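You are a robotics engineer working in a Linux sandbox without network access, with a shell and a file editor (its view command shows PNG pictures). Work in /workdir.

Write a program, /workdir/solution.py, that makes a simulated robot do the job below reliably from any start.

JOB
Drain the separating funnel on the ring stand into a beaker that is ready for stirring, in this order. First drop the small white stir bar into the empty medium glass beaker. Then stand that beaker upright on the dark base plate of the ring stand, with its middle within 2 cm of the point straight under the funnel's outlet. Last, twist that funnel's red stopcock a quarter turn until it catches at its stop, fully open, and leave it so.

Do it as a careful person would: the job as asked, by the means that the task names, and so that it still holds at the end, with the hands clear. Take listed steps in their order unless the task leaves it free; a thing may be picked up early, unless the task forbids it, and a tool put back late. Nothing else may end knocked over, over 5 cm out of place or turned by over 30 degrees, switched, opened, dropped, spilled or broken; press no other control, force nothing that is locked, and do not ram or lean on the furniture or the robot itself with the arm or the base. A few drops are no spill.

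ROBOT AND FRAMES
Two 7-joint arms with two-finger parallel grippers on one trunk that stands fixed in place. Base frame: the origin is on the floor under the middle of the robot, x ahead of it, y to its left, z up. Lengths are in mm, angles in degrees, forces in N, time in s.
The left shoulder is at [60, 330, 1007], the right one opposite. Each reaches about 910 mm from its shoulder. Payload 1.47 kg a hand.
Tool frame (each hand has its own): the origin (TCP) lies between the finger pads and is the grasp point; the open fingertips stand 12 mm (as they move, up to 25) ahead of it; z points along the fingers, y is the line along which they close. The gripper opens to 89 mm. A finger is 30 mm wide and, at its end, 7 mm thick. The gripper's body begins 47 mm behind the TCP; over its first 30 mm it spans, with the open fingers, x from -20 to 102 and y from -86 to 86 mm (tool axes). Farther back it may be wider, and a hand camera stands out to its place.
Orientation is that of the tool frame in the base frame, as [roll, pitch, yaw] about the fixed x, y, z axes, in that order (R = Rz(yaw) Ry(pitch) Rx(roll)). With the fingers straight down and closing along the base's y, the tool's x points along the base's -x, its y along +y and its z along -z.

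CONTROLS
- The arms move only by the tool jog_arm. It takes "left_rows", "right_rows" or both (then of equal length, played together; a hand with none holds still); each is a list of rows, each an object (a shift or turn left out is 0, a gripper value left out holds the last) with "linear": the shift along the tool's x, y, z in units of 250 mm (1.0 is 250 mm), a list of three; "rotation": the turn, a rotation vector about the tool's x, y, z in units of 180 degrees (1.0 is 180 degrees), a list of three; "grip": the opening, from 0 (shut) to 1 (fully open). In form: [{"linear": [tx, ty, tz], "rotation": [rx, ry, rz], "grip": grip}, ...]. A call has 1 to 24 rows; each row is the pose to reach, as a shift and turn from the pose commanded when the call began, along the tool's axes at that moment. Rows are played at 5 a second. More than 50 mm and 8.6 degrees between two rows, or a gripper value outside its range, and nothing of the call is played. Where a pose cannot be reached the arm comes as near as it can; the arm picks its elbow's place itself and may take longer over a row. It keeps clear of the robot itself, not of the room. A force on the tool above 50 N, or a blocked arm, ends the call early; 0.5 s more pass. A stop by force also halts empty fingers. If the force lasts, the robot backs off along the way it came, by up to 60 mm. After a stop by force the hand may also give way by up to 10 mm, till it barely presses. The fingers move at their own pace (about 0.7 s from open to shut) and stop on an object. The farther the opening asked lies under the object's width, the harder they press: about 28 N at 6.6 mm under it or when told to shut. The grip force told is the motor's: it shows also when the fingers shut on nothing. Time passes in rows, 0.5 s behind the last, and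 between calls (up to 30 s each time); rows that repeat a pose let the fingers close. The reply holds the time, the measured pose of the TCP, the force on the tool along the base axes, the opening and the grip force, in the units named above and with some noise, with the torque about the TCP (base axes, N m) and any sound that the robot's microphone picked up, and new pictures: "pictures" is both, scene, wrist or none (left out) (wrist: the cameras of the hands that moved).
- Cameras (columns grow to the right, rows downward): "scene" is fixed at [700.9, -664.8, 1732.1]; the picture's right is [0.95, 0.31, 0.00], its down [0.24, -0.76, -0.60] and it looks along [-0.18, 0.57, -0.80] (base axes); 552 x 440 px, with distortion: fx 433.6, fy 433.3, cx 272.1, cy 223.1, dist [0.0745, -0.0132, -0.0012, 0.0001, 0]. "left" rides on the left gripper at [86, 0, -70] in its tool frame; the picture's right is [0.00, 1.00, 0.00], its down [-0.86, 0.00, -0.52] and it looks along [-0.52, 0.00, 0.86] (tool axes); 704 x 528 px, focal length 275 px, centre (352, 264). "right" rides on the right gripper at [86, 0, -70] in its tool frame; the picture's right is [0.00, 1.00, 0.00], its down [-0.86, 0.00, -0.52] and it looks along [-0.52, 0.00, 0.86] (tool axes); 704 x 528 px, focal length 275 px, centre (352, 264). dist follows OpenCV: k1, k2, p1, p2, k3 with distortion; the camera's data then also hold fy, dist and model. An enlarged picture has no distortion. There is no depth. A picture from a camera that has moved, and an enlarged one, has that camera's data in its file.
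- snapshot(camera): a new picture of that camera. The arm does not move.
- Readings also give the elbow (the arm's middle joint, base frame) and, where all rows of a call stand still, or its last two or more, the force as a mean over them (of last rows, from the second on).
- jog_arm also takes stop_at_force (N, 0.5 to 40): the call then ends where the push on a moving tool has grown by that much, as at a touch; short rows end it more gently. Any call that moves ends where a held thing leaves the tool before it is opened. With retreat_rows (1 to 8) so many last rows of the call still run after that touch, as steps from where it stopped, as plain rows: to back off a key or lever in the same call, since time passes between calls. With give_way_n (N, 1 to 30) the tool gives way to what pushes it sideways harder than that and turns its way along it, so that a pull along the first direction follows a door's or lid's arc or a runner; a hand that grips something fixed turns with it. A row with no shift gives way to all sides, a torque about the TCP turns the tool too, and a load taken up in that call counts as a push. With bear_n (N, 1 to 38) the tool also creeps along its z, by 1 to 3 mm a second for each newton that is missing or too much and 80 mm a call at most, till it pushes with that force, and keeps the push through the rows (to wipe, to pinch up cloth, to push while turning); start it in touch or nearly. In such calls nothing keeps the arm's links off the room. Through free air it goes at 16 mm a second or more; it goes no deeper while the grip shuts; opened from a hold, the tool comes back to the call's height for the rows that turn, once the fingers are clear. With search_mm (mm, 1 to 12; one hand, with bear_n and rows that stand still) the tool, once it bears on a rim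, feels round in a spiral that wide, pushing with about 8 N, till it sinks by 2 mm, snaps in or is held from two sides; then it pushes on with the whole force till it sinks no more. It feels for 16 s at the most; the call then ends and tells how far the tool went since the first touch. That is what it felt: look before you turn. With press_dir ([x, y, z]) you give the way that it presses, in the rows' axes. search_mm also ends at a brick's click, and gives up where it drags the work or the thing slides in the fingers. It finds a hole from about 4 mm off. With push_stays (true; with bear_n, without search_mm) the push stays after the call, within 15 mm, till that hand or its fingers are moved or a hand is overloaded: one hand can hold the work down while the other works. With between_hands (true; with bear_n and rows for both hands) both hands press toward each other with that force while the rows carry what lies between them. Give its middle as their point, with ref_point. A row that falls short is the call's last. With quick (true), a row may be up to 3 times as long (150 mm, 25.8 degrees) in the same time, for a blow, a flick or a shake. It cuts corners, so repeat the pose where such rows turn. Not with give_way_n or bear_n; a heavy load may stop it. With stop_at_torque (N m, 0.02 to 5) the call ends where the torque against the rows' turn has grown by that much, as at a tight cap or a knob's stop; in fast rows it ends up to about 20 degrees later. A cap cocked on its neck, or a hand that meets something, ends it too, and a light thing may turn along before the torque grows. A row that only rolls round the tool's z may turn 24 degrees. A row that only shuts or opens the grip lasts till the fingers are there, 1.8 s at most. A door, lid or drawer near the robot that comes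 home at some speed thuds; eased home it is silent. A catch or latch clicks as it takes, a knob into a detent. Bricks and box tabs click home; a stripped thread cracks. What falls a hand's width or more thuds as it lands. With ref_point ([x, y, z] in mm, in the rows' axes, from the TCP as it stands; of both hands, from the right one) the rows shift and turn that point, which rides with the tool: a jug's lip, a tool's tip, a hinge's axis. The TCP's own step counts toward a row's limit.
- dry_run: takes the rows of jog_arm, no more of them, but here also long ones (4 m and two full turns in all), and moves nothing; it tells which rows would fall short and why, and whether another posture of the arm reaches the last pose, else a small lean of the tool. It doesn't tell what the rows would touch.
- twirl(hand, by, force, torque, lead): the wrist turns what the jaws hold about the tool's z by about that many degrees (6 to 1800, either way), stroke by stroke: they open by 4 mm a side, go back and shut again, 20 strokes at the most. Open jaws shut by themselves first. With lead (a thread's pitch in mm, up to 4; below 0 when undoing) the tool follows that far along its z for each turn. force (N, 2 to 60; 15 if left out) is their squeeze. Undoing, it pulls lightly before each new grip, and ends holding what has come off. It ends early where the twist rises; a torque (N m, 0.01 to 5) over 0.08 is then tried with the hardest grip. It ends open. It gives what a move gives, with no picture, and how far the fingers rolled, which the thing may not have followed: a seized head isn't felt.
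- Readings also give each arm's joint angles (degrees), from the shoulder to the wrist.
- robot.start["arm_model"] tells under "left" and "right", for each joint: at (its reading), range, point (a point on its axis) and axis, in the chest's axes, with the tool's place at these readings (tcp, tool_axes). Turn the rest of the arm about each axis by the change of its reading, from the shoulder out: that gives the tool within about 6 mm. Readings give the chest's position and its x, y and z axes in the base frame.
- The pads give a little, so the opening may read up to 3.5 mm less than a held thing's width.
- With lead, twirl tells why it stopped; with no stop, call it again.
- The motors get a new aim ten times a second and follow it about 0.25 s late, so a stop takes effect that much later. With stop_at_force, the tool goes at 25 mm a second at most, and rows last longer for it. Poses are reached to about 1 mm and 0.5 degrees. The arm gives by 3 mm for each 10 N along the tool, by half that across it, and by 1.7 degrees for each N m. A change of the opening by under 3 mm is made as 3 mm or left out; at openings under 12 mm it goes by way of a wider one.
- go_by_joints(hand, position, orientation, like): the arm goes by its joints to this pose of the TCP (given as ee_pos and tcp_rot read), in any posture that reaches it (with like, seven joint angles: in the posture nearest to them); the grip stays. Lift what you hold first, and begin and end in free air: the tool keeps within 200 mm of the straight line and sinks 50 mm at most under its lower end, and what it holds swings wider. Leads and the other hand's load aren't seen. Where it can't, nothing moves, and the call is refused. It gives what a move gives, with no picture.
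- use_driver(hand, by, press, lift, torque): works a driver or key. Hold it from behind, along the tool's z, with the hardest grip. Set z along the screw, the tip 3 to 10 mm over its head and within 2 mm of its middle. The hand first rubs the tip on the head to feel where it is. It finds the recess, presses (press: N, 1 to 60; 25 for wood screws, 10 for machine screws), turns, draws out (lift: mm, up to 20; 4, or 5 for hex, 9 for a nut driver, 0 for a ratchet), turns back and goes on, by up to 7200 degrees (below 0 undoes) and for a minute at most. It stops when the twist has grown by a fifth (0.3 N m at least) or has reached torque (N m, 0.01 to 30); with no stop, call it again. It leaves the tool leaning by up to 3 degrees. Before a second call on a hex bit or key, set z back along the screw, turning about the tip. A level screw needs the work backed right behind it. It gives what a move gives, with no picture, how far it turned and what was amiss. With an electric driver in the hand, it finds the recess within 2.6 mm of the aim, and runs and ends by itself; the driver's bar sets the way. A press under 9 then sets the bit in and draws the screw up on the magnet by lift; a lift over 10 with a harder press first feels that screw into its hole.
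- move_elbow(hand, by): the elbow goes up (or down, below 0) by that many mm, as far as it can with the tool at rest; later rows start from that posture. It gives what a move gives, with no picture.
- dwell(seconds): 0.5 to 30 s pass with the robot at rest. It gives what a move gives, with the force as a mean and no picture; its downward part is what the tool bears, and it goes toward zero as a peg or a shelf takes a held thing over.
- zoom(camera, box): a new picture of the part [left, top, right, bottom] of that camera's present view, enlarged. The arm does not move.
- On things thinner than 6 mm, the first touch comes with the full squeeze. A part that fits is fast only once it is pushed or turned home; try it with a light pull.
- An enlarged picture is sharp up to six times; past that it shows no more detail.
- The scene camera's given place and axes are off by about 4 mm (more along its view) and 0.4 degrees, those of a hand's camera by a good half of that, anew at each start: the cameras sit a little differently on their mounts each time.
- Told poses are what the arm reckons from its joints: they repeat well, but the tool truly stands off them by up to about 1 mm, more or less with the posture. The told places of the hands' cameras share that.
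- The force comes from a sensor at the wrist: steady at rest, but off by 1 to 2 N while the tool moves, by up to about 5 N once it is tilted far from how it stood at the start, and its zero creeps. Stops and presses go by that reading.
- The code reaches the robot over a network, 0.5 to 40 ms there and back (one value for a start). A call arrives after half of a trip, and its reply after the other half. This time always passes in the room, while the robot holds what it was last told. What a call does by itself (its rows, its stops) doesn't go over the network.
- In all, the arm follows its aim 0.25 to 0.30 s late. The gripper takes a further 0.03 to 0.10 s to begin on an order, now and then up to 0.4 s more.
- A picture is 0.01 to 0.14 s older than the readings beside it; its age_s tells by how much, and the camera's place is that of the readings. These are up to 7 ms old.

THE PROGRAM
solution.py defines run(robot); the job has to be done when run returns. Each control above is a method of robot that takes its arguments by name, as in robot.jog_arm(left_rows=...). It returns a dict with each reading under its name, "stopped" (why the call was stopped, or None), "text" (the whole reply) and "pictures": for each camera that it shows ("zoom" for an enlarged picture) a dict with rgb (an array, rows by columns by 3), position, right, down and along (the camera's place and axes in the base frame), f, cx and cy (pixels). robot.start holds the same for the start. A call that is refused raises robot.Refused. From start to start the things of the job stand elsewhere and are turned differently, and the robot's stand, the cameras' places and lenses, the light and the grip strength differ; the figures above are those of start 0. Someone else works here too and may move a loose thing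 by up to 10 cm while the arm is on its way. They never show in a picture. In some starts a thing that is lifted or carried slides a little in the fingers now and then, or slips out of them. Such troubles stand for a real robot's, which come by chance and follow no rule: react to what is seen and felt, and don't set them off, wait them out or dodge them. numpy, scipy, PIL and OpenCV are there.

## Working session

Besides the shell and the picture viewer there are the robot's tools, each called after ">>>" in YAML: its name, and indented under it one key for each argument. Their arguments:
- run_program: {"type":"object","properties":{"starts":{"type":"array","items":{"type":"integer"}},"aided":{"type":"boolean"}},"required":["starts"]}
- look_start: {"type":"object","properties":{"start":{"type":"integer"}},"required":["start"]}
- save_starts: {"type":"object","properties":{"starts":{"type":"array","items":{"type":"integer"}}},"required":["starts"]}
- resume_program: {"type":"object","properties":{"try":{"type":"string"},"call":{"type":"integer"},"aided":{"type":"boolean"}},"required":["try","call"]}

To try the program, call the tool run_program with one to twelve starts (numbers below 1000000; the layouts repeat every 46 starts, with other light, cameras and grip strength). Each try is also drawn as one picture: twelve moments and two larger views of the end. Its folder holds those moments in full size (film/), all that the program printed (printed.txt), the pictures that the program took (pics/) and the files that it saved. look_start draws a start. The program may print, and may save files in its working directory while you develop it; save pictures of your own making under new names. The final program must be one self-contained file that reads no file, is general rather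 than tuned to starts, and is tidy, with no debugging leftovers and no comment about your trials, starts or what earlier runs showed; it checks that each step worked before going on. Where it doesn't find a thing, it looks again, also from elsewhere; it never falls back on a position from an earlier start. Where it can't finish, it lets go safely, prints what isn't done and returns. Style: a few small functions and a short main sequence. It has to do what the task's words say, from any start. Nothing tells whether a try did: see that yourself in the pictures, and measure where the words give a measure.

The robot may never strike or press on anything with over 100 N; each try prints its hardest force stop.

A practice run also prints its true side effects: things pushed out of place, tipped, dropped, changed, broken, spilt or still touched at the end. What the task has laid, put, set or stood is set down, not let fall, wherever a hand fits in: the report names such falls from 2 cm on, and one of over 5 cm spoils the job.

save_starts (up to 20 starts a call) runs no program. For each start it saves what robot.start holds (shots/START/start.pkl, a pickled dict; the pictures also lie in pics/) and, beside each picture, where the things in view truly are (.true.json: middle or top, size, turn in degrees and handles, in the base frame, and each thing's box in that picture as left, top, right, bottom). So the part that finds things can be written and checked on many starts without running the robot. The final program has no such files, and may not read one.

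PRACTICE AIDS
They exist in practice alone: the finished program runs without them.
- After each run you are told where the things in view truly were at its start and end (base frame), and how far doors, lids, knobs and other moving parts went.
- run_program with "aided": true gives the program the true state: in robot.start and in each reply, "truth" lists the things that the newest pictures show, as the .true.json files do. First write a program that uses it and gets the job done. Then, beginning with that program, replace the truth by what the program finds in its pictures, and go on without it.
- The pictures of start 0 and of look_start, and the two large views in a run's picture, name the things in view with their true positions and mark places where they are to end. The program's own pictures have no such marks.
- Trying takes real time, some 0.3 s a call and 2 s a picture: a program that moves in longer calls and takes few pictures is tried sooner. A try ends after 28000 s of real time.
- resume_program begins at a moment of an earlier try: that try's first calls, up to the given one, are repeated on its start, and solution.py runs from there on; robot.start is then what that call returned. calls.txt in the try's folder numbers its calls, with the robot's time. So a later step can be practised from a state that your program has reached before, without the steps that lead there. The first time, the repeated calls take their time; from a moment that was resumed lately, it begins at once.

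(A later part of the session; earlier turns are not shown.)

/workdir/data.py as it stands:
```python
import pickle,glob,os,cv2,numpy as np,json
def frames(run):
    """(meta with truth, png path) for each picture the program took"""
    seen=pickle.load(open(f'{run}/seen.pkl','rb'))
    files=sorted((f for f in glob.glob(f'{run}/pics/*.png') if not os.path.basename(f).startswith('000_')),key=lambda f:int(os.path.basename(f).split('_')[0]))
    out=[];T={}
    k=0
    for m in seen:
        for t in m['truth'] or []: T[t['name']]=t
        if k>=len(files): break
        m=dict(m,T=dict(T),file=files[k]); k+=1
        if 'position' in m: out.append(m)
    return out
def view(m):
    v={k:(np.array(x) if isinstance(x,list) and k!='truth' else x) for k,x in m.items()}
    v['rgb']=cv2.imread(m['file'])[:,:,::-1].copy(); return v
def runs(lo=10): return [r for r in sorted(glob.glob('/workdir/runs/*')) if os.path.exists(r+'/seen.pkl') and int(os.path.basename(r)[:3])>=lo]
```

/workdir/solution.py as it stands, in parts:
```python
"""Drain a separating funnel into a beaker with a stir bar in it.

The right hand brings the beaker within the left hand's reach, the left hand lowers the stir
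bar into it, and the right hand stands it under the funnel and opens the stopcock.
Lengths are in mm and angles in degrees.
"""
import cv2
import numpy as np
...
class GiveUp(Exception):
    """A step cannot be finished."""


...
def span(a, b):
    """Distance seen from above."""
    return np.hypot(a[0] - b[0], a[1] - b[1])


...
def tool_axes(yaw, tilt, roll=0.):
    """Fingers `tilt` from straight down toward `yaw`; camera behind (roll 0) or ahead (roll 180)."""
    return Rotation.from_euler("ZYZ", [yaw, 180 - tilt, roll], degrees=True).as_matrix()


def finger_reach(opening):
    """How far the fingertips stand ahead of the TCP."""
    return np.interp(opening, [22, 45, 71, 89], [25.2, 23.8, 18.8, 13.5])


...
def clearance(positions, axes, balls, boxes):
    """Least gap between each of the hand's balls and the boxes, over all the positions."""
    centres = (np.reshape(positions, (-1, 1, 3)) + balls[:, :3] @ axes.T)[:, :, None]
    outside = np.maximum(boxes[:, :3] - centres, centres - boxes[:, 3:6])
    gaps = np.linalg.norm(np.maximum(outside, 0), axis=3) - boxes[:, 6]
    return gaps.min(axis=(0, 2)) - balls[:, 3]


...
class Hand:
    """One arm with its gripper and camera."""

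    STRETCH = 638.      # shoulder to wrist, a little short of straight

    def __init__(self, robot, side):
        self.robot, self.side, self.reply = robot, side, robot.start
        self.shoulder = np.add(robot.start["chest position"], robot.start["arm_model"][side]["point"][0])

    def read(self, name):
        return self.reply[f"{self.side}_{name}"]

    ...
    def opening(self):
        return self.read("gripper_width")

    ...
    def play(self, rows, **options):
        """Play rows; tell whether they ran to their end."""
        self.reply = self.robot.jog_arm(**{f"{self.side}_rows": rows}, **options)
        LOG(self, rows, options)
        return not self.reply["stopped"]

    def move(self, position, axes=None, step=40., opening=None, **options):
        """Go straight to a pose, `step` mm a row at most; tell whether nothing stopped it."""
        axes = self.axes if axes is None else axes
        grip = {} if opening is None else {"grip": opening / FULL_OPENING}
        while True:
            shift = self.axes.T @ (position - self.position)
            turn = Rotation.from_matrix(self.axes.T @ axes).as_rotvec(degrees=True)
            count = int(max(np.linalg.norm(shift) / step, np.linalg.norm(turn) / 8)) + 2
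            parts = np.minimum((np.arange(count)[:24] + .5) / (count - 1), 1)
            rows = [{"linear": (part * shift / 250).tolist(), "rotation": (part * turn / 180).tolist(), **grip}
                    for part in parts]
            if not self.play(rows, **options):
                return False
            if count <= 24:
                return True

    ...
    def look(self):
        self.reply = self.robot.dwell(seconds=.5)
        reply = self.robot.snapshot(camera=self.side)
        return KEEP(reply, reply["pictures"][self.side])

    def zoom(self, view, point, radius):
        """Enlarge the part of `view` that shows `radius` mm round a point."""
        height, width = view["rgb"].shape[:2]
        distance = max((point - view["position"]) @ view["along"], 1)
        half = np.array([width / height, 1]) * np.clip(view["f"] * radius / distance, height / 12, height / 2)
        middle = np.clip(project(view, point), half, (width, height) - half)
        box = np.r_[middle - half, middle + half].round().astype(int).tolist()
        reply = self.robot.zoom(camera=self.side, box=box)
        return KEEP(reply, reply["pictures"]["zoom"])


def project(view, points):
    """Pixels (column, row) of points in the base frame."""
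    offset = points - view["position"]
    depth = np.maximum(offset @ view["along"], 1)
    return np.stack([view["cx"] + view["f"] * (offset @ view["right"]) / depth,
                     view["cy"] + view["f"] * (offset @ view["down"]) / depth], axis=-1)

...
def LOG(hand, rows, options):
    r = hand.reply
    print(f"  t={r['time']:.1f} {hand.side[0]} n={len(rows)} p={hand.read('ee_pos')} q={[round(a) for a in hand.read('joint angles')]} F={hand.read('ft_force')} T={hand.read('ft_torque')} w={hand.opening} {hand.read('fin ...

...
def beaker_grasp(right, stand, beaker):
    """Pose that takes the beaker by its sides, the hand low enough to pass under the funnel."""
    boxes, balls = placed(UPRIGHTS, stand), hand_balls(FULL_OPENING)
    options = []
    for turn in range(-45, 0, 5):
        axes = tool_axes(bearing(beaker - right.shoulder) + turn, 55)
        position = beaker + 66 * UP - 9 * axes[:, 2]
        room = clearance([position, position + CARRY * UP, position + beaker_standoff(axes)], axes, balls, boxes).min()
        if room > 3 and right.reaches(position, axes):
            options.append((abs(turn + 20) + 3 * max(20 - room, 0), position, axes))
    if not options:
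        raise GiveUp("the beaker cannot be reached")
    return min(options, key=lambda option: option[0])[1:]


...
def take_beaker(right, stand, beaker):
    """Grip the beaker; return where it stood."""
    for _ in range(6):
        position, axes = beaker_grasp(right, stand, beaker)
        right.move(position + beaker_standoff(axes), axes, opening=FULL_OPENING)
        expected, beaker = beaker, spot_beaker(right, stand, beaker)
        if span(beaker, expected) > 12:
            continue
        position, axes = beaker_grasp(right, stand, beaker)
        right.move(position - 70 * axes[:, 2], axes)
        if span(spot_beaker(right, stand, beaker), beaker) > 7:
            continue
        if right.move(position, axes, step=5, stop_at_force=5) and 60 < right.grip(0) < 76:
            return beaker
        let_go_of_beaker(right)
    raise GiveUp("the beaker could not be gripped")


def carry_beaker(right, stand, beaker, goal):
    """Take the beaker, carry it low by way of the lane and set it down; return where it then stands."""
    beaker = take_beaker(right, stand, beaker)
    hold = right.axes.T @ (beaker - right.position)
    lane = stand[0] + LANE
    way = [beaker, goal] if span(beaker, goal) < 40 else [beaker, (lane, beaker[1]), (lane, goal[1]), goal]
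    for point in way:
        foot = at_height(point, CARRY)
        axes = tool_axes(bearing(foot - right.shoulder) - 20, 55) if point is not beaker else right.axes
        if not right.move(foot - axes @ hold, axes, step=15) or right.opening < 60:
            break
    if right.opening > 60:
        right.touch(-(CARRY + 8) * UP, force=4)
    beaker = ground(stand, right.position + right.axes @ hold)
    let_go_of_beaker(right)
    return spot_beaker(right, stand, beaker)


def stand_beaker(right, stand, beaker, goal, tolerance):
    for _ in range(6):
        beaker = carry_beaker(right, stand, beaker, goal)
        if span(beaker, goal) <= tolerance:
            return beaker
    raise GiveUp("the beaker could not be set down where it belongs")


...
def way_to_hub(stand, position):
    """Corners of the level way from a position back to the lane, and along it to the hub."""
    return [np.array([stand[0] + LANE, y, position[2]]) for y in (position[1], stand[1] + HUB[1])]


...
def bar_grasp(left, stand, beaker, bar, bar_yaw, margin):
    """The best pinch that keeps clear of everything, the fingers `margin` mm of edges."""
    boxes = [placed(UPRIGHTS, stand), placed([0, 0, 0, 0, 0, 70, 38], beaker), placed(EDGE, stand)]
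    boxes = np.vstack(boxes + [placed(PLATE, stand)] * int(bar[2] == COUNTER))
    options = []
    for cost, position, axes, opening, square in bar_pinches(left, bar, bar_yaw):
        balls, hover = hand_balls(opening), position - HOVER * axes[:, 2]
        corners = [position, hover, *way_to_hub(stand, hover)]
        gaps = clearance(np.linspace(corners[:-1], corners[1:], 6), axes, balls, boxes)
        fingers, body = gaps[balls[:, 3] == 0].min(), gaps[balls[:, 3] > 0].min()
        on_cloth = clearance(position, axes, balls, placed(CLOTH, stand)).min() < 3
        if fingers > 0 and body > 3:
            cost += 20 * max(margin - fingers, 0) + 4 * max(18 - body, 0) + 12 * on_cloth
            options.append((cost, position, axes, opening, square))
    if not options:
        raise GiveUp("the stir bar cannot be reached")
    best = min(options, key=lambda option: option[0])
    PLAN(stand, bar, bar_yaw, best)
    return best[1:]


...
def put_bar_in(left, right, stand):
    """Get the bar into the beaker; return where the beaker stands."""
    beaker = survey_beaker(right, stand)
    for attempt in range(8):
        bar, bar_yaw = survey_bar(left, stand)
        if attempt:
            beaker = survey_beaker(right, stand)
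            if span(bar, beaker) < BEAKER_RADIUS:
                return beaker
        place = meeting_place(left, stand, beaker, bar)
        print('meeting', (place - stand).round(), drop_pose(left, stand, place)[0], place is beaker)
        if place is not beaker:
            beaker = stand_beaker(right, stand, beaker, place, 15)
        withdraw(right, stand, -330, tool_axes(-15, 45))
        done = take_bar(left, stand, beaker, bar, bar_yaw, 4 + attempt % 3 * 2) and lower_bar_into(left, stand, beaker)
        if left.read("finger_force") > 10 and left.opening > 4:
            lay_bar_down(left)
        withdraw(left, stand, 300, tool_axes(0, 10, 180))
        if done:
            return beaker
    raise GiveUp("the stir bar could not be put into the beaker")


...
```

```bash
cd /workdir && cat > src/a_head.py <<'E'
"""Drain a separating funnel into a beaker with a stir bar in it.

The right hand brings the beaker within the left hand's reach, the left hand lowers the stir
bar into it, and the right hand stands it under the funnel and opens the stopcock.
Lengths are in mm and angles in degrees. `stand` is the point of the counter under the funnel's
outlet; the places of the beaker and the bar are the points of the surface under their middles.
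"""
import cv2
import numpy as np
from scipy.linalg import null_space
from scipy.spatial.transform import Rotation

AHEAD, LEFT, UP = np.eye(3)
COUNTER = 900.                          # height of the worktop
BEAKER_RADIUS, BEAKER_HEIGHT = 33.3, 93.
BAR_LENGTH, BAR_RADIUS = 30., 4.2
HANDLE_LENGTH = 34.
FULL_OPENING = 89.
CAMERA = np.array([86., 0., -70.])      # a hand's camera in its tool frame
HOVER = 45.                             # from where the left hand looks at the bar to its grasp
CARRY = 26.                             # lift that clears the base plate and passes under the outlet

# The work place, measured from `stand`. Boxes are low corner, high corner and rounding.
HANDLE = np.array([-20., 0., 184.])     # middle of the stopcock's handle
LANE = -108.                            # x of the free strip along the counter's front
HUB = np.array([LANE, 140., 0.])        # spot in that strip where the left hand has room to turn
STEPS = np.array([
    [-200, -900, 0, -150, 900, 6, 0],   # raised edge of the counter
    [-80, -70, 0, 140, 70, 12, 0],      # base plate
], float)
CLOTH = np.array([-113, 208, 0, 135, 455, 2, 0], float)
UPRIGHTS = np.array([
    [0, 0, 134, 0, 0, 184, 5],          # stem
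    [-10, 0, 184, 10, 0, 225, 22],      # stopcock and cone
    [0, 0, 275, 0, 0, 345, 47],         # bulb
    [0, 0, 265, 115, 0, 265, 15],       # ring
    [115, 0, 0, 115, 0, 500, 8],        # rod
    [90, -300, 0, 90, -300, 130, 52],   # dispenser bottle
    [90, -300, 130, 90, -300, 280, 28],  # its head
    [-10, -300, 200, 90, -300, 200, 20],  # its spout
], float)

# Balls (centre in the tool frame, radius) that cover a gripper's body, camera and wrist.
HAND_BALLS = np.array([
    [0, 26, -72, 28], [0, -26, -72, 28], [0, 14, -115, 36], [0, -14, -115, 36], [-36, 0, -107, 30],
    [88, 0, -72, 20], [55, 0, -100, 12], [0, 0, -160, 41], [0, 0, -205, 45], [0, 0, -250, 46],
], float)


class GiveUp(Exception):
    """A step cannot be finished."""


# ---------------------------------------------------------------- geometry

def heading(yaw):
    return np.cos(np.radians(yaw)) * AHEAD + np.sin(np.radians(yaw)) * LEFT


def bearing(vector):
    return np.degrees(np.arctan2(vector[1], vector[0]))


def span(a, b):
    """Distance seen from above."""
    return np.linalg.norm((a - b)[..., :2], axis=-1)


def at_height(point, height):
    return np.array([point[0], point[1], COUNTER + height])


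def tool_axes(yaw, tilt, roll=0.):
    """Fingers `tilt` from straight down toward `yaw`; camera behind (roll 0) or ahead (roll 180)."""
    return Rotation.from_euler("ZYZ", [yaw, 180 - tilt, roll], degrees=True).as_matrix()


def angle_between(axes, other):
    return np.degrees(np.arccos(np.clip((np.sum(axes * other) - 1) / 2, -1, 1)))


def finger_reach(opening):
    """How far the fingertips stand ahead of the TCP."""
    return np.interp(opening, [22, 45, 71, 89], [25.2, 23.8, 18.8, 13.5])


def hand_balls(opening):
    """Balls that cover the whole hand at this opening; the fingers' corners have no radius."""
    tip, half = finger_reach(opening), opening / 2
    corners = [[x, side * y, tip - back, 0] for side in (1, -1) for x in (-15, 0, 15)
               for y, back in ((half, 0), (half + 7, 0), (half + 9, 12), (half + 13, 35))]
    knuckles = [[0, side * (half / 2 + 42), tip - 75, 20] for side in (1, -1)]
    return np.vstack([corners, knuckles, HAND_BALLS])


def placed(boxes, origin):
    return np.reshape(boxes, (-1, 7)) + np.r_[origin, origin, 0]


def clearance(positions, axes, balls, boxes):
    """Least gap between each of the hand's balls and the boxes, over all the positions."""
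    centres = (np.reshape(positions, (-1, 1, 3)) + balls[:, :3] @ axes.T)[:, :, None]
    outside = np.maximum(boxes[:, :3] - centres, centres - boxes[:, 3:6])
    gaps = np.linalg.norm(np.maximum(outside, 0), axis=3) - boxes[:, 6]
    return gaps.min(axis=(0, 2)) - balls[:, 3]


def ground(stand, points):
    """The spots of the counter, its edge or the base plate that lie under these points."""
    offset = (points - stand)[..., None, :2]
    over = np.all((offset > STEPS[:, :2]) & (offset < STEPS[:, 3:5]), axis=-1)
    return points * [1, 1, 0] + np.multiply.outer(COUNTER + over @ STEPS[:, 5], UP)


def grid(first, second, step):
    """Offsets `step` apart that fill the rectangle with these two half sides."""
    sides = []
    for half in (first, second):
        length = np.linalg.norm(half)
        count = round(length / step)
        sides.append(np.outer(np.arange(-count, count + 1), half * step / length))
    return sides[0][:, None] + sides[1][None]


# ---------------------------------------------------------------- the arms

class Hand:
    """One arm with its gripper and camera."""

    STRETCH = 638.      # shoulder to wrist, a little short of straight

    def __init__(self, robot, side):
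        self.robot, self.side, self.reply = robot, side, robot.start
        self.shoulder = np.add(robot.start["chest position"], robot.start["arm_model"][side]["point"][0])
        self.mount = np.zeros(6)    # shift and turn (radians) of the camera from its told place, in its own axes

    def read(self, name):
        return self.reply[f"{self.side}_{name}"]

    @property
    def position(self):
        return np.array(self.read("ee_pos"))

    @property
    def axes(self):
        return Rotation.from_euler("xyz", self.read("tcp_rot"), degrees=True).as_matrix()

    @property
    def opening(self):
        return self.read("gripper_width")

    @property
    def holding(self):
        return self.opening > 3 and self.read("finger_force") > 8

    def reaches(self, position, axes):
        to_flange = position - 247 * axes[:, 2] - self.shoulder
        along = to_flange @ axes[:, 2]
        across = np.linalg.norm(to_flange - along * axes[:, 2])
        return np.hypot(along, across - 76) <= self.STRETCH

    def play(self, rows, **options):
        """Play rows; tell whether they ran to their end."""
        self.reply = self.robot.jog_arm(**{f"{self.side}_rows": rows}, **options)
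        return not self.reply["stopped"]

    def move(self, position, axes=None, step=40., opening=None, **options):
        """Go straight to a pose, `step` mm a row at most; tell whether nothing stopped it."""
        axes = self.axes if axes is None else axes
        grip = {} if opening is None else {"grip": opening / FULL_OPENING}
        for _ in range(4):
            shift = self.axes.T @ (position - self.position)
            turn = Rotation.from_matrix(self.axes.T @ axes).as_rotvec(degrees=True)
            count = int(max(np.linalg.norm(shift) / step, np.linalg.norm(turn) / 8)) + 2
            parts = np.minimum((np.arange(count)[:24] + .5) / (count - 1), 1)
            rows = [{"linear": (part * shift / 250).tolist(), "rotation": (part * turn / 180).tolist(), **grip}
                    for part in parts]
            free = self.play(rows, **options)
            if count <= 24 or not free:
                return free
        return False

    def touch(self, shift, step=1.4):
        """Creep along `shift` until something is touched."""
        self.move(self.position + shift, step=step, stop_at_force=3)

    def roll(self, angles, torque):
        """Turn about the fingers through these angles; tell whether the torque ended it."""
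        rows = [{"rotation": [0, 0, float(angle) / 180]} for angle in angles]
        return not self.play(rows, stop_at_torque=torque) and "torque" in self.reply["stopped"]

    def grip(self, opening):
        self.play([{"grip": opening / FULL_OPENING}])
        return self.opening

    def settle(self):
        self.reply = self.robot.dwell(seconds=.5)

    def corrected(self, view):
        """The picture with its camera's data set right for how the camera sits on its mount."""
        frame = np.array([view["right"], view["down"], view["along"]])
        right, down, along = Rotation.from_rotvec(self.mount[3:] @ frame).apply(frame)
        return dict(view, position=view["position"] + self.mount[:3] @ frame, right=right, down=down, along=along)

    def look(self):
        self.settle()
        return self.corrected(self.robot.snapshot(camera=self.side)["pictures"][self.side])

    def zoom(self, view, point, radius):
        """Enlarge the part of `view` that shows `radius` mm round a point."""
        height, width = view["rgb"].shape[:2]
        distance = max((point - view["position"]) @ view["along"], 1)
        half = np.array([width / height, 1]) * np.clip(view["f"] * radius / distance, height / 12, height / 2)
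        middle = np.clip(project(view, point), half, (width, height) - half)
        box = np.r_[middle - half, middle + half].round().astype(int).tolist()
        return self.corrected(self.robot.zoom(camera=self.side, box=box)["pictures"]["zoom"])


def withdraw(hand, stand):
    """Pull a hand straight back off the counter."""
    x, y, z = hand.position
    if x > stand[0] - 220:
        hand.move(np.array([stand[0] - 230, y, max(z, COUNTER + 80)]))


def park(hand, stand):
    """Take a hand out of the other one's way."""
    withdraw(hand, stand)
    if hand.side == "left":
        hand.move(stand + [-230, 300, 220], tool_axes(0, 10, 180))
    else:
        hand.move(stand + [-230, -350, 220], tool_axes(-20, 40))


E
cat > src/b_see.py <<'E'
# ---------------------------------------------------------------- pictures

def project(view, points):
    """Pixels (column, row) of points in the base frame."""
    offset = points - view["position"]
    depth = np.maximum(offset @ view["along"], 1)
    return np.stack([view["cx"] + view["f"] * (offset @ view["right"]) / depth,
                     view["cy"] + view["f"] * (offset @ view["down"]) / depth], axis=-1)


def sample(image, pixels):
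    """Values of an image at a 2-D array of pixels; zero outside it."""
    return cv2.remap(image, (pixels - .5).astype(np.float32), None, cv2.INTER_LINEAR)


def places_round(stand, middle, reach, step):
    """A grid of places, within `reach` (in x, in y) of the middle."""
    return ground(stand, middle + grid(reach[0] * AHEAD, reach[1] * LEFT, step))


def best_places(places, scores, apart):
    """The best few places that lie this far apart."""
    for _ in range(4):
        best = places.reshape(-1, 3)[scores.argmax()]
        yield best
        scores = np.where(span(places, best) < apart, -1, scores)


# ---------------------------------------------------------------- finding the stopcock

def red_patches(rgb):
    """Area, middle and outline of each patch of pure red, the largest first."""
    red, green, blue = cv2.GaussianBlur(rgb, None, .7).astype(float).transpose(2, 0, 1)
    mask = (red - green > .33 * red + 8) & (green - blue < .35 * (red - green))
    outlines = cv2.findContours(mask.astype(np.uint8), cv2.RETR_EXTERNAL, cv2.CHAIN_APPROX_NONE)[0]
    return sorted(outlines, key=cv2.contourArea, reverse=True)


def spot_handle(hand, near, view=None):
    """Enlarged view of the red handle, where it appears, and how far it is turned; None if it isn't there."""
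    view = hand.zoom(view or hand.look(), near, 40)
    step, half = .25, 40
    patches = red_patches(sample(view["rgb"], project(view, near + grid(half * UP, half * LEFT, step))))
    if not patches:
        return None
    middle, sides, angle = cv2.minAreaRect(patches[0])
    if not (.75 < max(sides) * step / HANDLE_LENGTH < 1.3 and 2.2 < max(sides) / (min(sides) + 1) < 9):
        return None
    turned = (angle + 90 * (sides[1] > sides[0]) + 45) % 180 - 45
    return view, near + (np.array(middle) * step - half) @ [LEFT, UP], turned


def triangulate(hand, sightings):
    """The point seen in these views. Also learns how the hand's camera sits on its mount."""
    spreads = np.r_[1e4, 1e4, 1, 1.5, 1.5, 2.5, [np.radians(.17)] * 3]
    rows, values = list(np.diag(1 / spreads)), list(np.r_[0, 0, COUNTER + HANDLE[2], -hand.mount] / spreads)
    for view, point, _ in sightings:
        frame, ray = np.array([view["right"], view["down"], view["along"]]), point - view["position"]
        for normal in null_space(ray[None]).T / .6:
            rows.append(np.r_[normal, -frame @ normal, -frame @ np.cross(ray, normal)])
            values.append(normal @ point)
    solution = np.linalg.lstsq(np.array(rows), np.array(values), rcond=None)[0]
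    hand.mount = hand.mount + solution[3:]
    return solution[:3]


def measure_handle(right, near):
    """Middle of the handle, from three views that end in front of it; None if one of them misses it."""
    sightings = []
    for height, tilt, roll in ((160, 35, 0), (0, 90, 0), (0, 90, 90)):
        right.move(near + [-110, 0, height], tool_axes(0, tilt, roll), opening=FULL_OPENING)
        sightings.append(spot_handle(right, near))
        if sightings[-1] is None:
            return None
    return triangulate(right, sightings)


def find_stand(right):
    """Search for a red handle at the stopcock's height, and measure the stand's place from it."""
    for x, y in ((400, -150), (380, 0), (420, -320), (330, -100)):
        right.move(np.array([x, y, COUNTER + 360]), tool_axes(-10, 35), opening=FULL_OPENING)
        view = right.look()
        guesses = []
        for patch in red_patches(view["rgb"])[:20]:
            column, row = (patch.mean(axis=(0, 1)) + .5 - [view["cx"], view["cy"]]) / view["f"]
            ray = view["along"] + column * view["right"] + row * view["down"]
            if ray[2] < 0:
                guesses.append(view["position"] + ray * (COUNTER + HANDLE[2] - view["position"][2]) / ray[2])
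        for guess in guesses:
            if guess[0] > x + 120 and right.reaches(guess, tool_axes(0, 90)) and spot_handle(right, guess, view):
                handle = measure_handle(right, guess)
                if handle is not None:
                    return at_height(handle - HANDLE, 0)
                break
    raise GiveUp("the funnel's stopcock was not found")


# ---------------------------------------------------------------- finding the beaker

def edge_field(view, blur):
    """Direction of the edge at each pixel, as a vector at twice its angle, of length 0 to 1."""
    image = cv2.GaussianBlur(np.log(view["rgb"].astype(np.float32) + 15), None, .7 * blur)
    dx, dy = cv2.Sobel(image, -1, 1, 0), cv2.Sobel(image, -1, 0, 1)
    tensor = np.dstack([part.sum(axis=2) for part in (dx * dx - dy * dy, 2 * dx * dy, dx * dx + dy * dy)])
    tensor = cv2.GaussianBlur(tensor, None, blur)
    return tensor[..., :2] / (tensor[..., 2:] + 1.5 * np.median(tensor[..., 2]) + 1e-6)


def outline_fit(view, field, curves):
    """How well the edges in a picture run along each of these curves, from -1 to 1."""
    pixels = project(view, curves)
    way = np.diff(pixels, axis=1)
    angle = 2 * np.arctan2(way[..., 0], -way[..., 1])
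    edges = sample(field, (pixels[:, 1:] + pixels[:, :-1]) / 2)
    return (edges[..., 0] * np.cos(angle) + edges[..., 1] * np.sin(angle)).mean(axis=1)


def beaker_fit(view, places):
    """How well a picture shows the rim, the bottom and the two sides of a beaker at each place."""
    feet = places.reshape(-1, 1, 3)
    field = edge_field(view, max(.6 * view["f"] / np.linalg.norm(feet.mean(axis=0) - view["position"]), 1))
    circle = np.array([heading(angle) for angle in range(0, 361, 6)])
    rim = outline_fit(view, field, feet + (BEAKER_RADIUS + 2.3) * circle + BEAKER_HEIGHT * UP)
    bottom = outline_fit(view, field, feet + BEAKER_RADIUS * circle + UP)
    distance = np.maximum(span(view["position"], feet), BEAKER_RADIUS)[..., None]
    toward, cosine = (view["position"] - feet) * [1, 1, 0] / distance, BEAKER_RADIUS / distance
    axis = feet + BEAKER_RADIUS * cosine * toward + np.outer(np.linspace(5, BEAKER_HEIGHT - 5, 15), UP)
    aside = BEAKER_RADIUS * np.sqrt(1 - cosine ** 2) * np.cross(UP, toward)
    sides = (outline_fit(view, field, axis + aside) + outline_fit(view, field, axis - aside)) / 2
    return np.cbrt(np.prod(np.maximum([rim, bottom, sides], .02), axis=0)).reshape(places.shape[:2])


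def spot_beaker(hand, stand, near, reach=(130, 130)):
    """The beaker's place, if the hand's camera sees it near there."""
    view = hand.look()
    places = places_round(stand, near, reach, 2.5)
    for guess in best_places(places, beaker_fit(view, places), 40):
        closer = places_round(stand, guess, (16, 16), 1)
        scores = beaker_fit(hand.zoom(view, guess + BEAKER_HEIGHT / 2 * UP, 85), closer)
        if scores.max() > .42:
            return closer.reshape(-1, 3)[scores.argmax()]
    return None


def find_beaker(right, stand):
    """Search the counter for the beaker."""
    withdraw(right, stand)
    for y in (-260, -120, -400, 20, -190, -520):
        right.move(stand + [-170, y, 220], tool_axes(-15, 10), opening=FULL_OPENING)
        beaker = spot_beaker(right, stand, stand + [10, y, 0], (145, 240))
        if beaker is not None:
            return beaker
    raise GiveUp("the beaker was not found")


def see_beaker(right, stand, near):
    beaker = spot_beaker(right, stand, near)
    return find_beaker(right, stand) if beaker is None else beaker


# ---------------------------------------------------------------- finding the stir bar

def capsule_parts(yaw, step):
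    """Filters that sum a vector field inward through each end and each side of the bar's outline."""
    offsets = grid(19 * AHEAD, 19 * LEFT, step)
    along, across = offsets @ heading(yaw), offsets @ heading(yaw + 90)
    straight = BAR_LENGTH / 2 - BAR_RADIUS
    inward = np.multiply.outer(np.clip(along, -straight, straight), heading(yaw)) - offsets
    radius = np.linalg.norm(inward, axis=2) + 1e-6
    outline, ends = np.exp(-((radius - BAR_RADIUS) / .8) ** 2), abs(along) > straight + 2
    for part in (ends & (along > 0), ends & (along < 0), ~ends & (across > 0), ~ends & (across < 0)):
        yield np.moveaxis(inward, 2, 0)[:2] / radius * outline * part / np.sum(outline * part)


def bar_fit(view, places):
    """How well a picture shows a capsule, brighter and paler than its ground, at each place; and its yaw."""
    step = span(places[0, 0], places[1, 0])
    top_view = sample(view["rgb"], project(view, places + BAR_RADIUS * UP))
    red, green, blue = np.log(top_view.astype(np.float32) + 15).transpose(2, 0, 1)
    rising = 0
    for feature, noise in ((blue, .05), (blue - (red + green) / 2, .022)):
        slope = np.array(np.gradient(cv2.GaussianBlur(feature, None, .7 / step), step))
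        rising = rising + slope / np.hypot(np.hypot(*slope), noise) / 2
    yaws, scores = np.arange(0, 180, 10 * step), []
    for yaw in yaws:
        fits = [cv2.filter2D(rising[0], -1, x) + cv2.filter2D(rising[1], -1, y) for x, y in capsule_parts(yaw, step)]
        scores.append((np.min(fits, axis=0) + np.mean(fits, axis=0)) / 2)
    return np.max(scores, axis=0), yaws[np.argmax(scores, axis=0)]


def spot_bar(left, stand, beaker, near, reach=(130, 130)):
    """The bar's place and yaw, if the left camera sees it near there."""
    view = left.look()
    places = places_round(stand, near, reach, 1)
    hidden = project(view, places)[..., 1] > 340        # behind the gripper
    if span(view["position"], beaker) > BEAKER_RADIUS:  # from aside, the beaker's white label looks like a bar
        hidden |= span(places, beaker + 25 * heading(bearing(beaker - view["position"]))) < 65
    for guess in best_places(places, np.where(hidden, -1, bar_fit(view, places)[0]), 20):
        closer = places_round(stand, guess, (26, 26), .4)
        scores, yaws = bar_fit(left.zoom(view, guess, 45), closer)
        if scores.max() > .55:
            return closer.reshape(-1, 3)[scores.argmax()], yaws.flat[scores.argmax()]
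    return None


def look_into(left, stand, beaker, reach):
    """Look for the bar with the camera straight over the beaker."""
    axes = tool_axes(bearing(beaker - left.shoulder), 20, 180)
    left.move(beaker + 270 * UP - axes @ CAMERA, axes)
    return spot_bar(left, stand, beaker, beaker, reach)


def find_bar(left, stand, beaker):
    """Search the counter for the bar, and at last the beaker and its surroundings."""
    for y, tilt in ((170, 28), (-40, 28), (170, 50), (380, 35), (-230, 35)):
        left.move(stand + [-170, y, 230], tool_axes(-10, tilt, 180), opening=22)
        found = spot_bar(left, stand, beaker, stand + [40, y, 0], (240, 300))
        if found:
            return found
    if beaker[0] < stand[0] + LANE + 40:
        found = look_into(left, stand, beaker, (130, 130))
        withdraw(left, stand)
        if found:
            return found
    raise GiveUp("the stir bar was not found")


E
cat > src/c_job.py <<'E'
# ---------------------------------------------------------------- handling the beaker

def standoff(axes):
    """Shift from the beaker's grasp to where the hand waits and looks."""
    return -95 * heading(bearing(axes[:, 2])) + 100 * UP


def beaker_grasp(right, stand, beaker):
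    """Pose that takes the beaker by its sides, the hand low enough to pass under the funnel."""
    boxes, balls = placed(UPRIGHTS, stand), hand_balls(FULL_OPENING)
    options = []
    for turn in range(-45, 0, 5):
        axes = tool_axes(bearing(beaker - right.shoulder) + turn, 55)
        position = beaker + 66 * UP - 9 * axes[:, 2]
        room = clearance([position, position + CARRY * UP, position + standoff(axes)], axes, balls, boxes).min()
        if room > 3 and right.reaches(position, axes):
            options.append((abs(turn + 20) + 3 * max(20 - room, 0), position, axes))
    if not options:
        raise GiveUp("the beaker cannot be reached")
    return min(options, key=lambda option: option[0])[1:]


def let_go_of_beaker(right):
    """Lower the beaker until it stands, if it is held; then open and back off."""
    if right.holding:
        right.touch(-(CARRY + 7) * UP)
    right.grip(FULL_OPENING)
    right.move(right.position + standoff(right.axes), step=20)


def take_beaker(right, stand, beaker):
    """Close in on the beaker, looking twice on the way, and grip it; return where it stood."""
    for _ in range(8):
        for part in (1, .6):
            position, axes = beaker_grasp(right, stand, beaker)
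            right.move(position + part * standoff(axes), axes, opening=FULL_OPENING)
            expected, beaker = beaker, see_beaker(right, stand, beaker)
            if span(beaker, expected) > 12 * part or angle_between(axes, right.axes) > 5:
                break
        else:
            if right.move(position, axes, step=5, stop_at_force=5) and 60 < right.grip(0) < 76:
                return expected
            right.grip(FULL_OPENING)
            let_go_of_beaker(right)
    raise GiveUp("the beaker could not be gripped")


def carry_beaker(right, stand, beaker, goal):
    """Take the beaker, carry it low by way of the lane and set it down; return where it then stands."""
    beaker = take_beaker(right, stand, beaker)
    hold = right.axes.T @ (beaker - right.position)
    lane = stand[0] + LANE
    way = [goal] if span(beaker, goal) < 40 else [(lane, beaker[1]), (lane, goal[1]), goal]
    held = right.move(right.position + at_height(beaker, CARRY) - beaker, step=15)
    for point in way:
        foot = at_height(point, CARRY)
        axes = tool_axes(bearing(foot - right.shoulder) - 20, 55)
        held = held and right.holding and right.move(foot - axes @ hold, axes, step=15)
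    beaker = ground(stand, right.position + right.axes @ hold)
    let_go_of_beaker(right)
    return see_beaker(right, stand, beaker)


def stand_beaker(right, stand, beaker, goal, tolerance):
    """Stand the beaker at the goal, anew until it is seen there."""
    for _ in range(8):
        beaker = carry_beaker(right, stand, beaker, goal)
        if span(beaker, goal) <= tolerance:
            return beaker
    raise GiveUp("the beaker could not be set down where it belongs")


# ---------------------------------------------------------------- handling the stir bar

def drop_pose(left, stand, beaker):
    """Least tilt, and the tool axes, with which the left hand gets over the beaker."""
    for tilt in range(0, 46, 3):
        axes = tool_axes(bearing(beaker - left.shoulder), tilt, 180)
        over = beaker + (BEAKER_HEIGHT + 20) * UP - 25 * axes[:, 2]
        way = [over, (over + at_height((stand[0] + LANE, beaker[1] + 130), 140)) / 2]
        if left.reaches(over, axes) and clearance(way, axes, HAND_BALLS, placed(UPRIGHTS, stand)).min() > 20:
            return tilt, axes
    return 90, None


def meeting_place(left, stand, beaker, bar):
    """Where the beaker should wait for the bar: where it is, or in the lane right of the base plate."""
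    def cost(place):
        crowded = max(130 - span(place, bar), 0) + 2 * max(place[1] - stand[1] + 120, 0)
        return max(drop_pose(left, stand, place)[0], 15) + crowded + 9 * (place is not beaker)
    return min([beaker] + [stand + [LANE, y, 0] for y in (-130, -160, -190, -220, -250)], key=cost)


def way_to_hub(stand, position):
    """Corners of the level way from a position back to the lane, and along it to the hub."""
    return [np.array([stand[0] + LANE, y, position[2]]) for y in (position[1], stand[1] + HUB[1])]


def go_to_hub(left, stand):
    """Go to the hub and turn the camera ahead; tell whether nothing stopped it."""
    corners = way_to_hub(stand, left.position)
    return (all(left.move(corner, step=25) for corner in corners)
            and left.move(corners[-1], tool_axes(-10, 10, 180)))


def bar_pinches(left, bar, bar_yaw):
    """Ways to pinch the bar: cost, position, axes, opening, and whether it will be held by its flanks."""
    outward = bearing(bar - left.shoulder)
    for skew in range(0, 360, 10):
        turn = (bar_yaw + skew - outward + 180) % 360 - 180
        across = abs(np.sin(np.radians(skew)))
        opening = 2 * BAR_RADIUS + (BAR_LENGTH - 2 * BAR_RADIUS) * across + 12
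        for tilt in (0, 8, 15, 22, 30, 37, 44, 50) if abs(turn) <= 110 else ():
            axes = tool_axes(outward + turn, tilt, 180)
            toe = np.array([-np.interp(tilt, [0, 15, 40], [0, 6, 13]), 0, finger_reach(opening)])
            height = bar[2] + 1 - COUNTER - (axes @ [-15, 0, toe[2]])[2]
            for aside in (0, -4, 4, -8, 8) if tilt == 0 else (0,):
                position = at_height(bar + aside * heading(outward + turn) - axes @ toe, height)
                square = skew % 180 == 0 and tilt <= 22
                cost = (40 * (not square) + 1.5 * min(skew % 90, -skew % 90) + 8 * across + .5 * tilt + abs(aside)
                        + abs(turn) / 20 + angle_between(axes, left.axes) / 15)
                if left.reaches(position, axes) and left.reaches(position - HOVER * axes[:, 2], axes):
                    yield cost, position, axes, opening, square


def bar_grasp(left, stand, beaker, bar, bar_yaw, margin):
    """The best pinch whose whole way from the hub is free, with the fingers `margin` mm from any step."""
    steps = placed(STEPS, stand)
    boxes = np.vstack([steps[steps[:, 5] > bar[2] + 1], placed(UPRIGHTS, stand), placed([0, 0, 0, 0, 0, 70, 38], beaker)])
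    options = []
    for cost, position, axes, opening, square in bar_pinches(left, bar, bar_yaw):
        balls, hover = hand_balls(opening), position - HOVER * axes[:, 2]
        corners = [position, hover, *way_to_hub(stand, hover)]
        gaps = clearance(np.linspace(corners[:-1], corners[1:], 6), axes, balls, boxes)
        fingers, body = gaps[balls[:, 3] == 0].min(), gaps[balls[:, 3] > 0].min()
        on_cloth = clearance(position, axes, balls, placed(CLOTH, stand)).min() < 3
        if fingers > 0 and body > 3:
            cost += 20 * max(margin - fingers, 0) + 4 * max(18 - body, 0) + 12 * on_cloth
            options.append((cost, position, axes, opening, square))
    if not options:
        raise GiveUp("the stir bar cannot be reached")
    return min(options, key=lambda option: option[0])[1:]


def take_bar(left, stand, beaker, found, margin):
    """Pinch the bar and bring it to the hub; tell whether it is held there by its flanks."""
    for looks in range(5):
        position, axes, opening, square = bar_grasp(left, stand, beaker, *found, margin)
        hover = position - HOVER * axes[:, 2]
        if looks and span(hover, left.position) < 20 and angle_between(axes, left.axes) < 25:
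            break
        go_to_hub(left, stand)
        for corner in way_to_hub(stand, hover)[::-1] + [hover]:
            left.move(corner, axes, opening=opening)
        found = spot_bar(left, stand, beaker, found[0])
        if not found:
            return False
    else:
        return False
    left.move(hover, axes, opening=opening)
    left.move(position + 12 * UP, axes, step=15, stop_at_force=5)
    left.touch(-16 * UP)
    if left.position[2] < position[2] + 2:      # else a finger has come down on something
        left.move(left.position + UP)
        left.grip(0)
    left.move(hover, step=8)
    return left.holding and go_to_hub(left, stand) and left.holding and square and left.opening < 12


def let_go_of_bar(left):
    """Lay the bar down under the hand."""
    left.touch((COUNTER + 15 - left.position[2]) * UP, step=2.5)
    left.grip(left.opening + 14)
    left.move(left.position + HOVER * UP, step=10)


def drop_bar(left, stand, beaker):
    """Bring the bar from the hub down into the beaker and let it go; tell whether it is then seen inside."""
    tilt, axes = drop_pose(left, stand, beaker)
    tip, sideways, lane = 25 * axes[:, 2], tool_axes(-60, 10, 180), stand[0] + LANE
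    way = [(at_height(stand + HUB, 55), sideways), (at_height((lane, beaker[1] + 170), 55), sideways),
           (at_height((lane, beaker[1] + 130), 140), sideways), (beaker + (BEAKER_HEIGHT + 20) * UP - tip, axes)]
    if not all(left.holding and left.move(*pose, step=20) for pose in way):
        return False
    expected, beaker = beaker, spot_beaker(left, stand, beaker)
    if beaker is None or span(beaker, expected) > 20:
        all(left.holding and left.move(*pose, step=20) for pose in way[::-1])
        return False
    depth = np.interp(tilt, [12, 30], [44, 24])
    mouth = beaker + BEAKER_HEIGHT * UP - depth / 2 * np.tan(np.radians(tilt)) * heading(bearing(axes[:, 0]))
    left.move(mouth - 15 * axes[:, 2] - tip)
    left.touch((15 + depth) * axes[:, 2], step=4)
    left.grip(17)
    left.move(mouth - 25 * axes[:, 2] - tip, step=15)
    found = look_into(left, stand, beaker, (45, 45))
    return bool(found) and span(found[0], beaker) < BEAKER_RADIUS


def put_bar_in(left, right, stand):
    """Get the bar into the beaker; return where the beaker stands.

    A bar that could only be pinched askew is laid down at the hub and taken again from there.
    """
    for attempt in range(12):
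        beaker = find_beaker(right, stand)
        park(right, stand)
        found = find_bar(left, stand, beaker)
        if span(found[0], beaker) < BEAKER_RADIUS:
            park(left, stand)
            return beaker
        place = meeting_place(left, stand, beaker, found[0])
        if left.position[1] < stand[1] + HUB[1]:
            park(left, stand)
        if place is not beaker:
            beaker = stand_beaker(right, stand, beaker, place, 12)
            park(right, stand)
        done = take_bar(left, stand, beaker, found, 4 + attempt % 3 * 2) and drop_bar(left, stand, beaker)
        if left.holding:
            let_go_of_bar(left)
        park(left, stand)
        if done:
            return beaker
    raise GiveUp("the stir bar could not be put into the beaker")


# ---------------------------------------------------------------- the stopcock

def put_beaker_under(right, stand, beaker):
    """Stand the beaker under the outlet; return the middle of the handle, with the hand in front of it."""
    for _ in range(4):
        beaker = stand_beaker(right, stand, beaker, ground(stand, stand), 8)
        handle = measure_handle(right, stand + HANDLE)
        beaker = spot_beaker(right, stand, beaker)
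        if handle is not None and beaker is not None and span(beaker, handle - HANDLE) < 12:
            return handle
        park(right, stand)
        stand = find_stand(right) if handle is None else at_height(handle - HANDLE, 0)
        park(right, stand)
        beaker = find_beaker(right, stand)
    raise GiveUp("the beaker does not stay under the outlet")


def twist_handle(right, handle, turned):
    """Grip the handle as it stands and turn it on, the last part slowly; tell whether it met its stop."""
    axes = tool_axes(0, 90, 90 + turned)
    right.move(handle - 45 * AHEAD, axes, opening=22)
    right.settle()
    met = False
    if right.move(handle - 22.5 * AHEAD, axes, step=3, stop_at_force=4) and 3 < right.grip(0) < 14:
        if turned < 76:
            right.roll(np.arange(4, 81 - turned, 4), torque=.5)
        met = right.roll(np.arange(1, 25), torque=.25)
    right.grip(22)
    right.move(right.position - 90 * AHEAD, step=10)
    return met


def open_stopcock(right, handle):
    """Turn the handle until its stop was felt and it is seen to stand upright."""
    met = False
    for attempt in range(6):
        sighting = spot_handle(right, handle)
        if sighting is None:
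            right.move(handle - (120 + 10 * attempt) * AHEAD)
        elif met and sighting[2] > 86:
            return
        else:
            met = twist_handle(right, handle, np.clip(sighting[2], 0, 90))
    raise GiveUp("the stopcock could not be turned to its stop")


# ---------------------------------------------------------------- the job

def get_ready(left):
    """Bring the left hand to its side, camera ahead, with the wrist in the middle of its range."""
    orientation = Rotation.from_matrix(tool_axes(0, 10, 180)).as_euler("xyz", degrees=True)
    left.reply = left.robot.go_by_joints(hand=left.side, position=[420., 330., COUNTER + 300],
                                         orientation=orientation.tolist(), like=[0., -15., 0., 95., 0., 100., 0.])


def run(robot):
    left, right = Hand(robot, "left"), Hand(robot, "right")
    to_do = ["the stir bar is not in the beaker", "the beaker is not under the outlet", "the stopcock is not open"]
    try:
        get_ready(left)
        stand = find_stand(right)
        park(right, stand)
        beaker = put_bar_in(left, right, stand)
        to_do.pop(0)
        handle = put_beaker_under(right, stand, beaker)
        to_do.pop(0)
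        open_stopcock(right, handle)
    except (GiveUp, robot.Refused) as reason:
        for hand, let_go in ((left, let_go_of_bar), (right, let_go_of_beaker)):
            if hand.holding:
                let_go(hand)
        print(f"Not done ({reason}): {'; '.join(to_do)}.")
E
cat > src/z_dev.py <<'E'


# ---- development hooks
import pickle, functools, time as _time
_SEEN, _TRUTH, _TAG, _ERR = [], {}, ['start'], []
_log = open('log.txt', 'w', buffering=1)
def _say(*a): print(*a, file=_log)
def _r(v): return None if v is None else np.round(v, 1).tolist()
class _Robot:
    def __init__(s, robot): s.r = robot; s.start = robot.start; s.Refused = robot.Refused; s.n = 0; s.t = 0; s.note(robot.start)
    def note(s, reply):
        for t in reply.get('truth') or []: _TRUTH[t['name']] = t
    def __getattr__(s, name):
        def call(**kw):
            reply = getattr(s.r, name)(**kw); s.n += 1; s.note(reply); s.t = reply.get('time') or s.t
            if name in ('snapshot', 'zoom'):
                s.last = reply
            elif name != 'dwell':
                side = 'left' if 'left_rows' in kw or kw.get('hand') == 'left' else 'right'
                g = lambda k: reply[f'{side}_{k}']
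                stop = (reply['stopped'] or '').replace('the force on the tool changed by as much as was asked', 'TOUCH').split('; the commanded')[0]
                extra = [l for l in reply['text'].split('\n') if 'sound' in l or 'hear' in l or 'short' in l]
                _say(f"  #{s.n} t={s.t:.1f} {side[0]} p={g('ee_pos')} q={[round(a) for a in g('joint angles')]} F={g('ft_force')} w={g('gripper_width')}/{g('finger_force')}", stop, extra or '')
            return reply
        return call
_corrected = Hand.corrected
def corrected(self, view):
    v = _corrected(self, view)
    _SEEN.append(dict(tag=_TAG[-1], truth=self.robot.last.get('truth'), **{k: x for k, x in v.items() if k != 'rgb'}))
    pickle.dump(_SEEN, open('seen.pkl', 'wb'))
    return v
Hand.corrected = corrected
def _wrap(name, report):
    f = globals()[name]
    def g(*a, **k):
        _TAG.append(name)
        try: out = f(*a, **k)
        finally: _TAG.pop()
        try: report(out, *a, **k)
        except KeyError: _say(name, 'no truth')
        return out
    globals()[name] = g
def _true(n): return np.array(_TRUTH[n]['centre']) if n in _TRUTH else np.zeros(3)
def _handle(): return np.array(_TRUTH['ring stand stopcock']['handles'][0]) if 'ring stand stopcock' in _TRUTH else np.zeros(3)
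_SC = []
_wrap('beaker_fit', lambda o, v, p: _SC.append(round(float(o.max()), 2)))
_wrap('bar_fit', lambda o, v, p: _SC.append(round(float(o[0].max()), 2)))
def _scores():
    s = list(_SC); _SC.clear(); return s
_wrap('spot_beaker', lambda o, h, *a: _say('BEAKER', h.side, _r(o), 'err', _r(None if o is None else (o - _true('medium glass beaker'))[:2]), _scores(), 'true', _r(_true('medium glass beaker')), _TRUTH.get('medium glass beaker', {}).get('tilt')))
_wrap('spot_bar', lambda o, *a: _say('BAR', o and (_r(o[0]), float(o[1])), 'err', o and (_r((o[0] - _true('magnetic stir bar'))[:2]), round((o[1] - _TRUTH.get('magnetic stir bar', {}).get('yaw', 0) + 90) % 180 - 90)), _scores(), 'true', _r(_true('magnetic stir bar'))))
_wrap('spot_handle', lambda o, *a: _say('HANDLE', o and (_r(o[1] - _handle()), round(o[2], 1))))
_wrap('triangulate', lambda o, h, s: _say('TRI', _r(o), 'err', _r(o - _handle()), 'mount', _r(h.mount[:3]), np.degrees(h.mount[3:]).round(2)))
_wrap('bar_grasp', lambda o, l, st, bk, bar, yaw, m: _say('PLAN', _r((bar - st).round()), yaw, 'yaw', round(bearing(o[1][:, 0])), 'tilt', round(np.degrees(np.arccos(min(1, -o[1][2, 2])))), 'open', round(o[2]), o[3]))
_wrap('meeting_place', lambda o, l, st, bk, bar: _say('MEET', _r((o - st).round()), drop_pose(l, st, o)[0], o is bk))
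for _n in ('take_bar', 'drop_bar', 'twist_handle'): _wrap(_n, lambda o, *a, _n=_n: _say(_n.upper(), o))
_run = run
def run(robot): _run(_Robot(robot))
E
cat > mk.sh <<'E'
#!/bin/sh
cd /workdir
if [ "$1" = final ]; then cat src/a_head.py src/b_see.py src/c_job.py > solution.py; else cat src/a_head.py src/b_see.py src/c_job.py src/z_dev.py $1 > solution.py; fi
python3 -m py_compile solution.py && wc -l solution.py
E
chmod +x mk.sh; ./mk.sh
cat > /tmp/t_h.py <<'E'
import sys; sys.path.insert(0,'/workdir')
from data import *
exec(open('/workdir/src/a_head.py').read()); exec(open('/workdir/src/b_see.py').read())
class H:
    mount=np.zeros(6)
    def zoom(s,v,*a): return v
for r in runs():
    h=H(); S=[]
    for m in frames(r):
        if m['tag']=='handle' and 'zoom' in m['file']:
            t=np.array(m['T']['ring stand stopcock']['handles'][0]); o=spot_handle(h,t,view(m)); S.append(o)
    print([o and round(o[2],1) for o in S], (triangulate(h,S[:3])-t).round(1), h.mount[:3].round(1))
    v=view([m for m in frames(r) if m['tag']=='stand'][1]); print([(cv2.contourArea(p),p.mean(axis=(0,1)).round()) for p in red_patches(v['rgb'])[:4]],project(v,t).round())
E
python3 /tmp/t_h.py
```

```text
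816 solution.py
[-1.2, 0.0, 0.0, 0.0, 0.0, 0.0, 0.0, 90.0] [-0.4  0.7 -1.1] [-1.   0.8  0.3]
[(20.5, array([255., 268.])), (10.5, array([470., 272.])), (3.5, array([315., 386.])), (0.0, array([272., 270.]))] [472. 273.]
[0.0, 0.0, 0.0, 0.0, 1.5, 0.0, 0.0, 90.0] [-1.6 -2.1 -2. ] [2.2 1.2 0.4]
[(8.5, array([466., 273.])), (0.0, array([310., 386.]))] [472. 275.]
[0.0, 0.0, 0.0, 0.0, 0.0, 0.0, 0.0, 90.0] [-1.  -0.9 -2. ] [ 0.5 -0.9 -0.2]
[(128.0, array([236., 265.])), (41.0, array([454., 265.])), (3.0, array([230., 293.])), (2.0, array([294., 389.]))] [454. 266.]
[0.0, 0.0, 0.0, 0.0, 0.0, 0.0, 0.0, 90.0] [-1.5 -1.1 -1.7] [-1.5  1.8  0.6]
[(14.5, array([475., 270.])), (1.0, array([316., 384.])), (0.0, array([253., 265.]))] [473. 274.]
```

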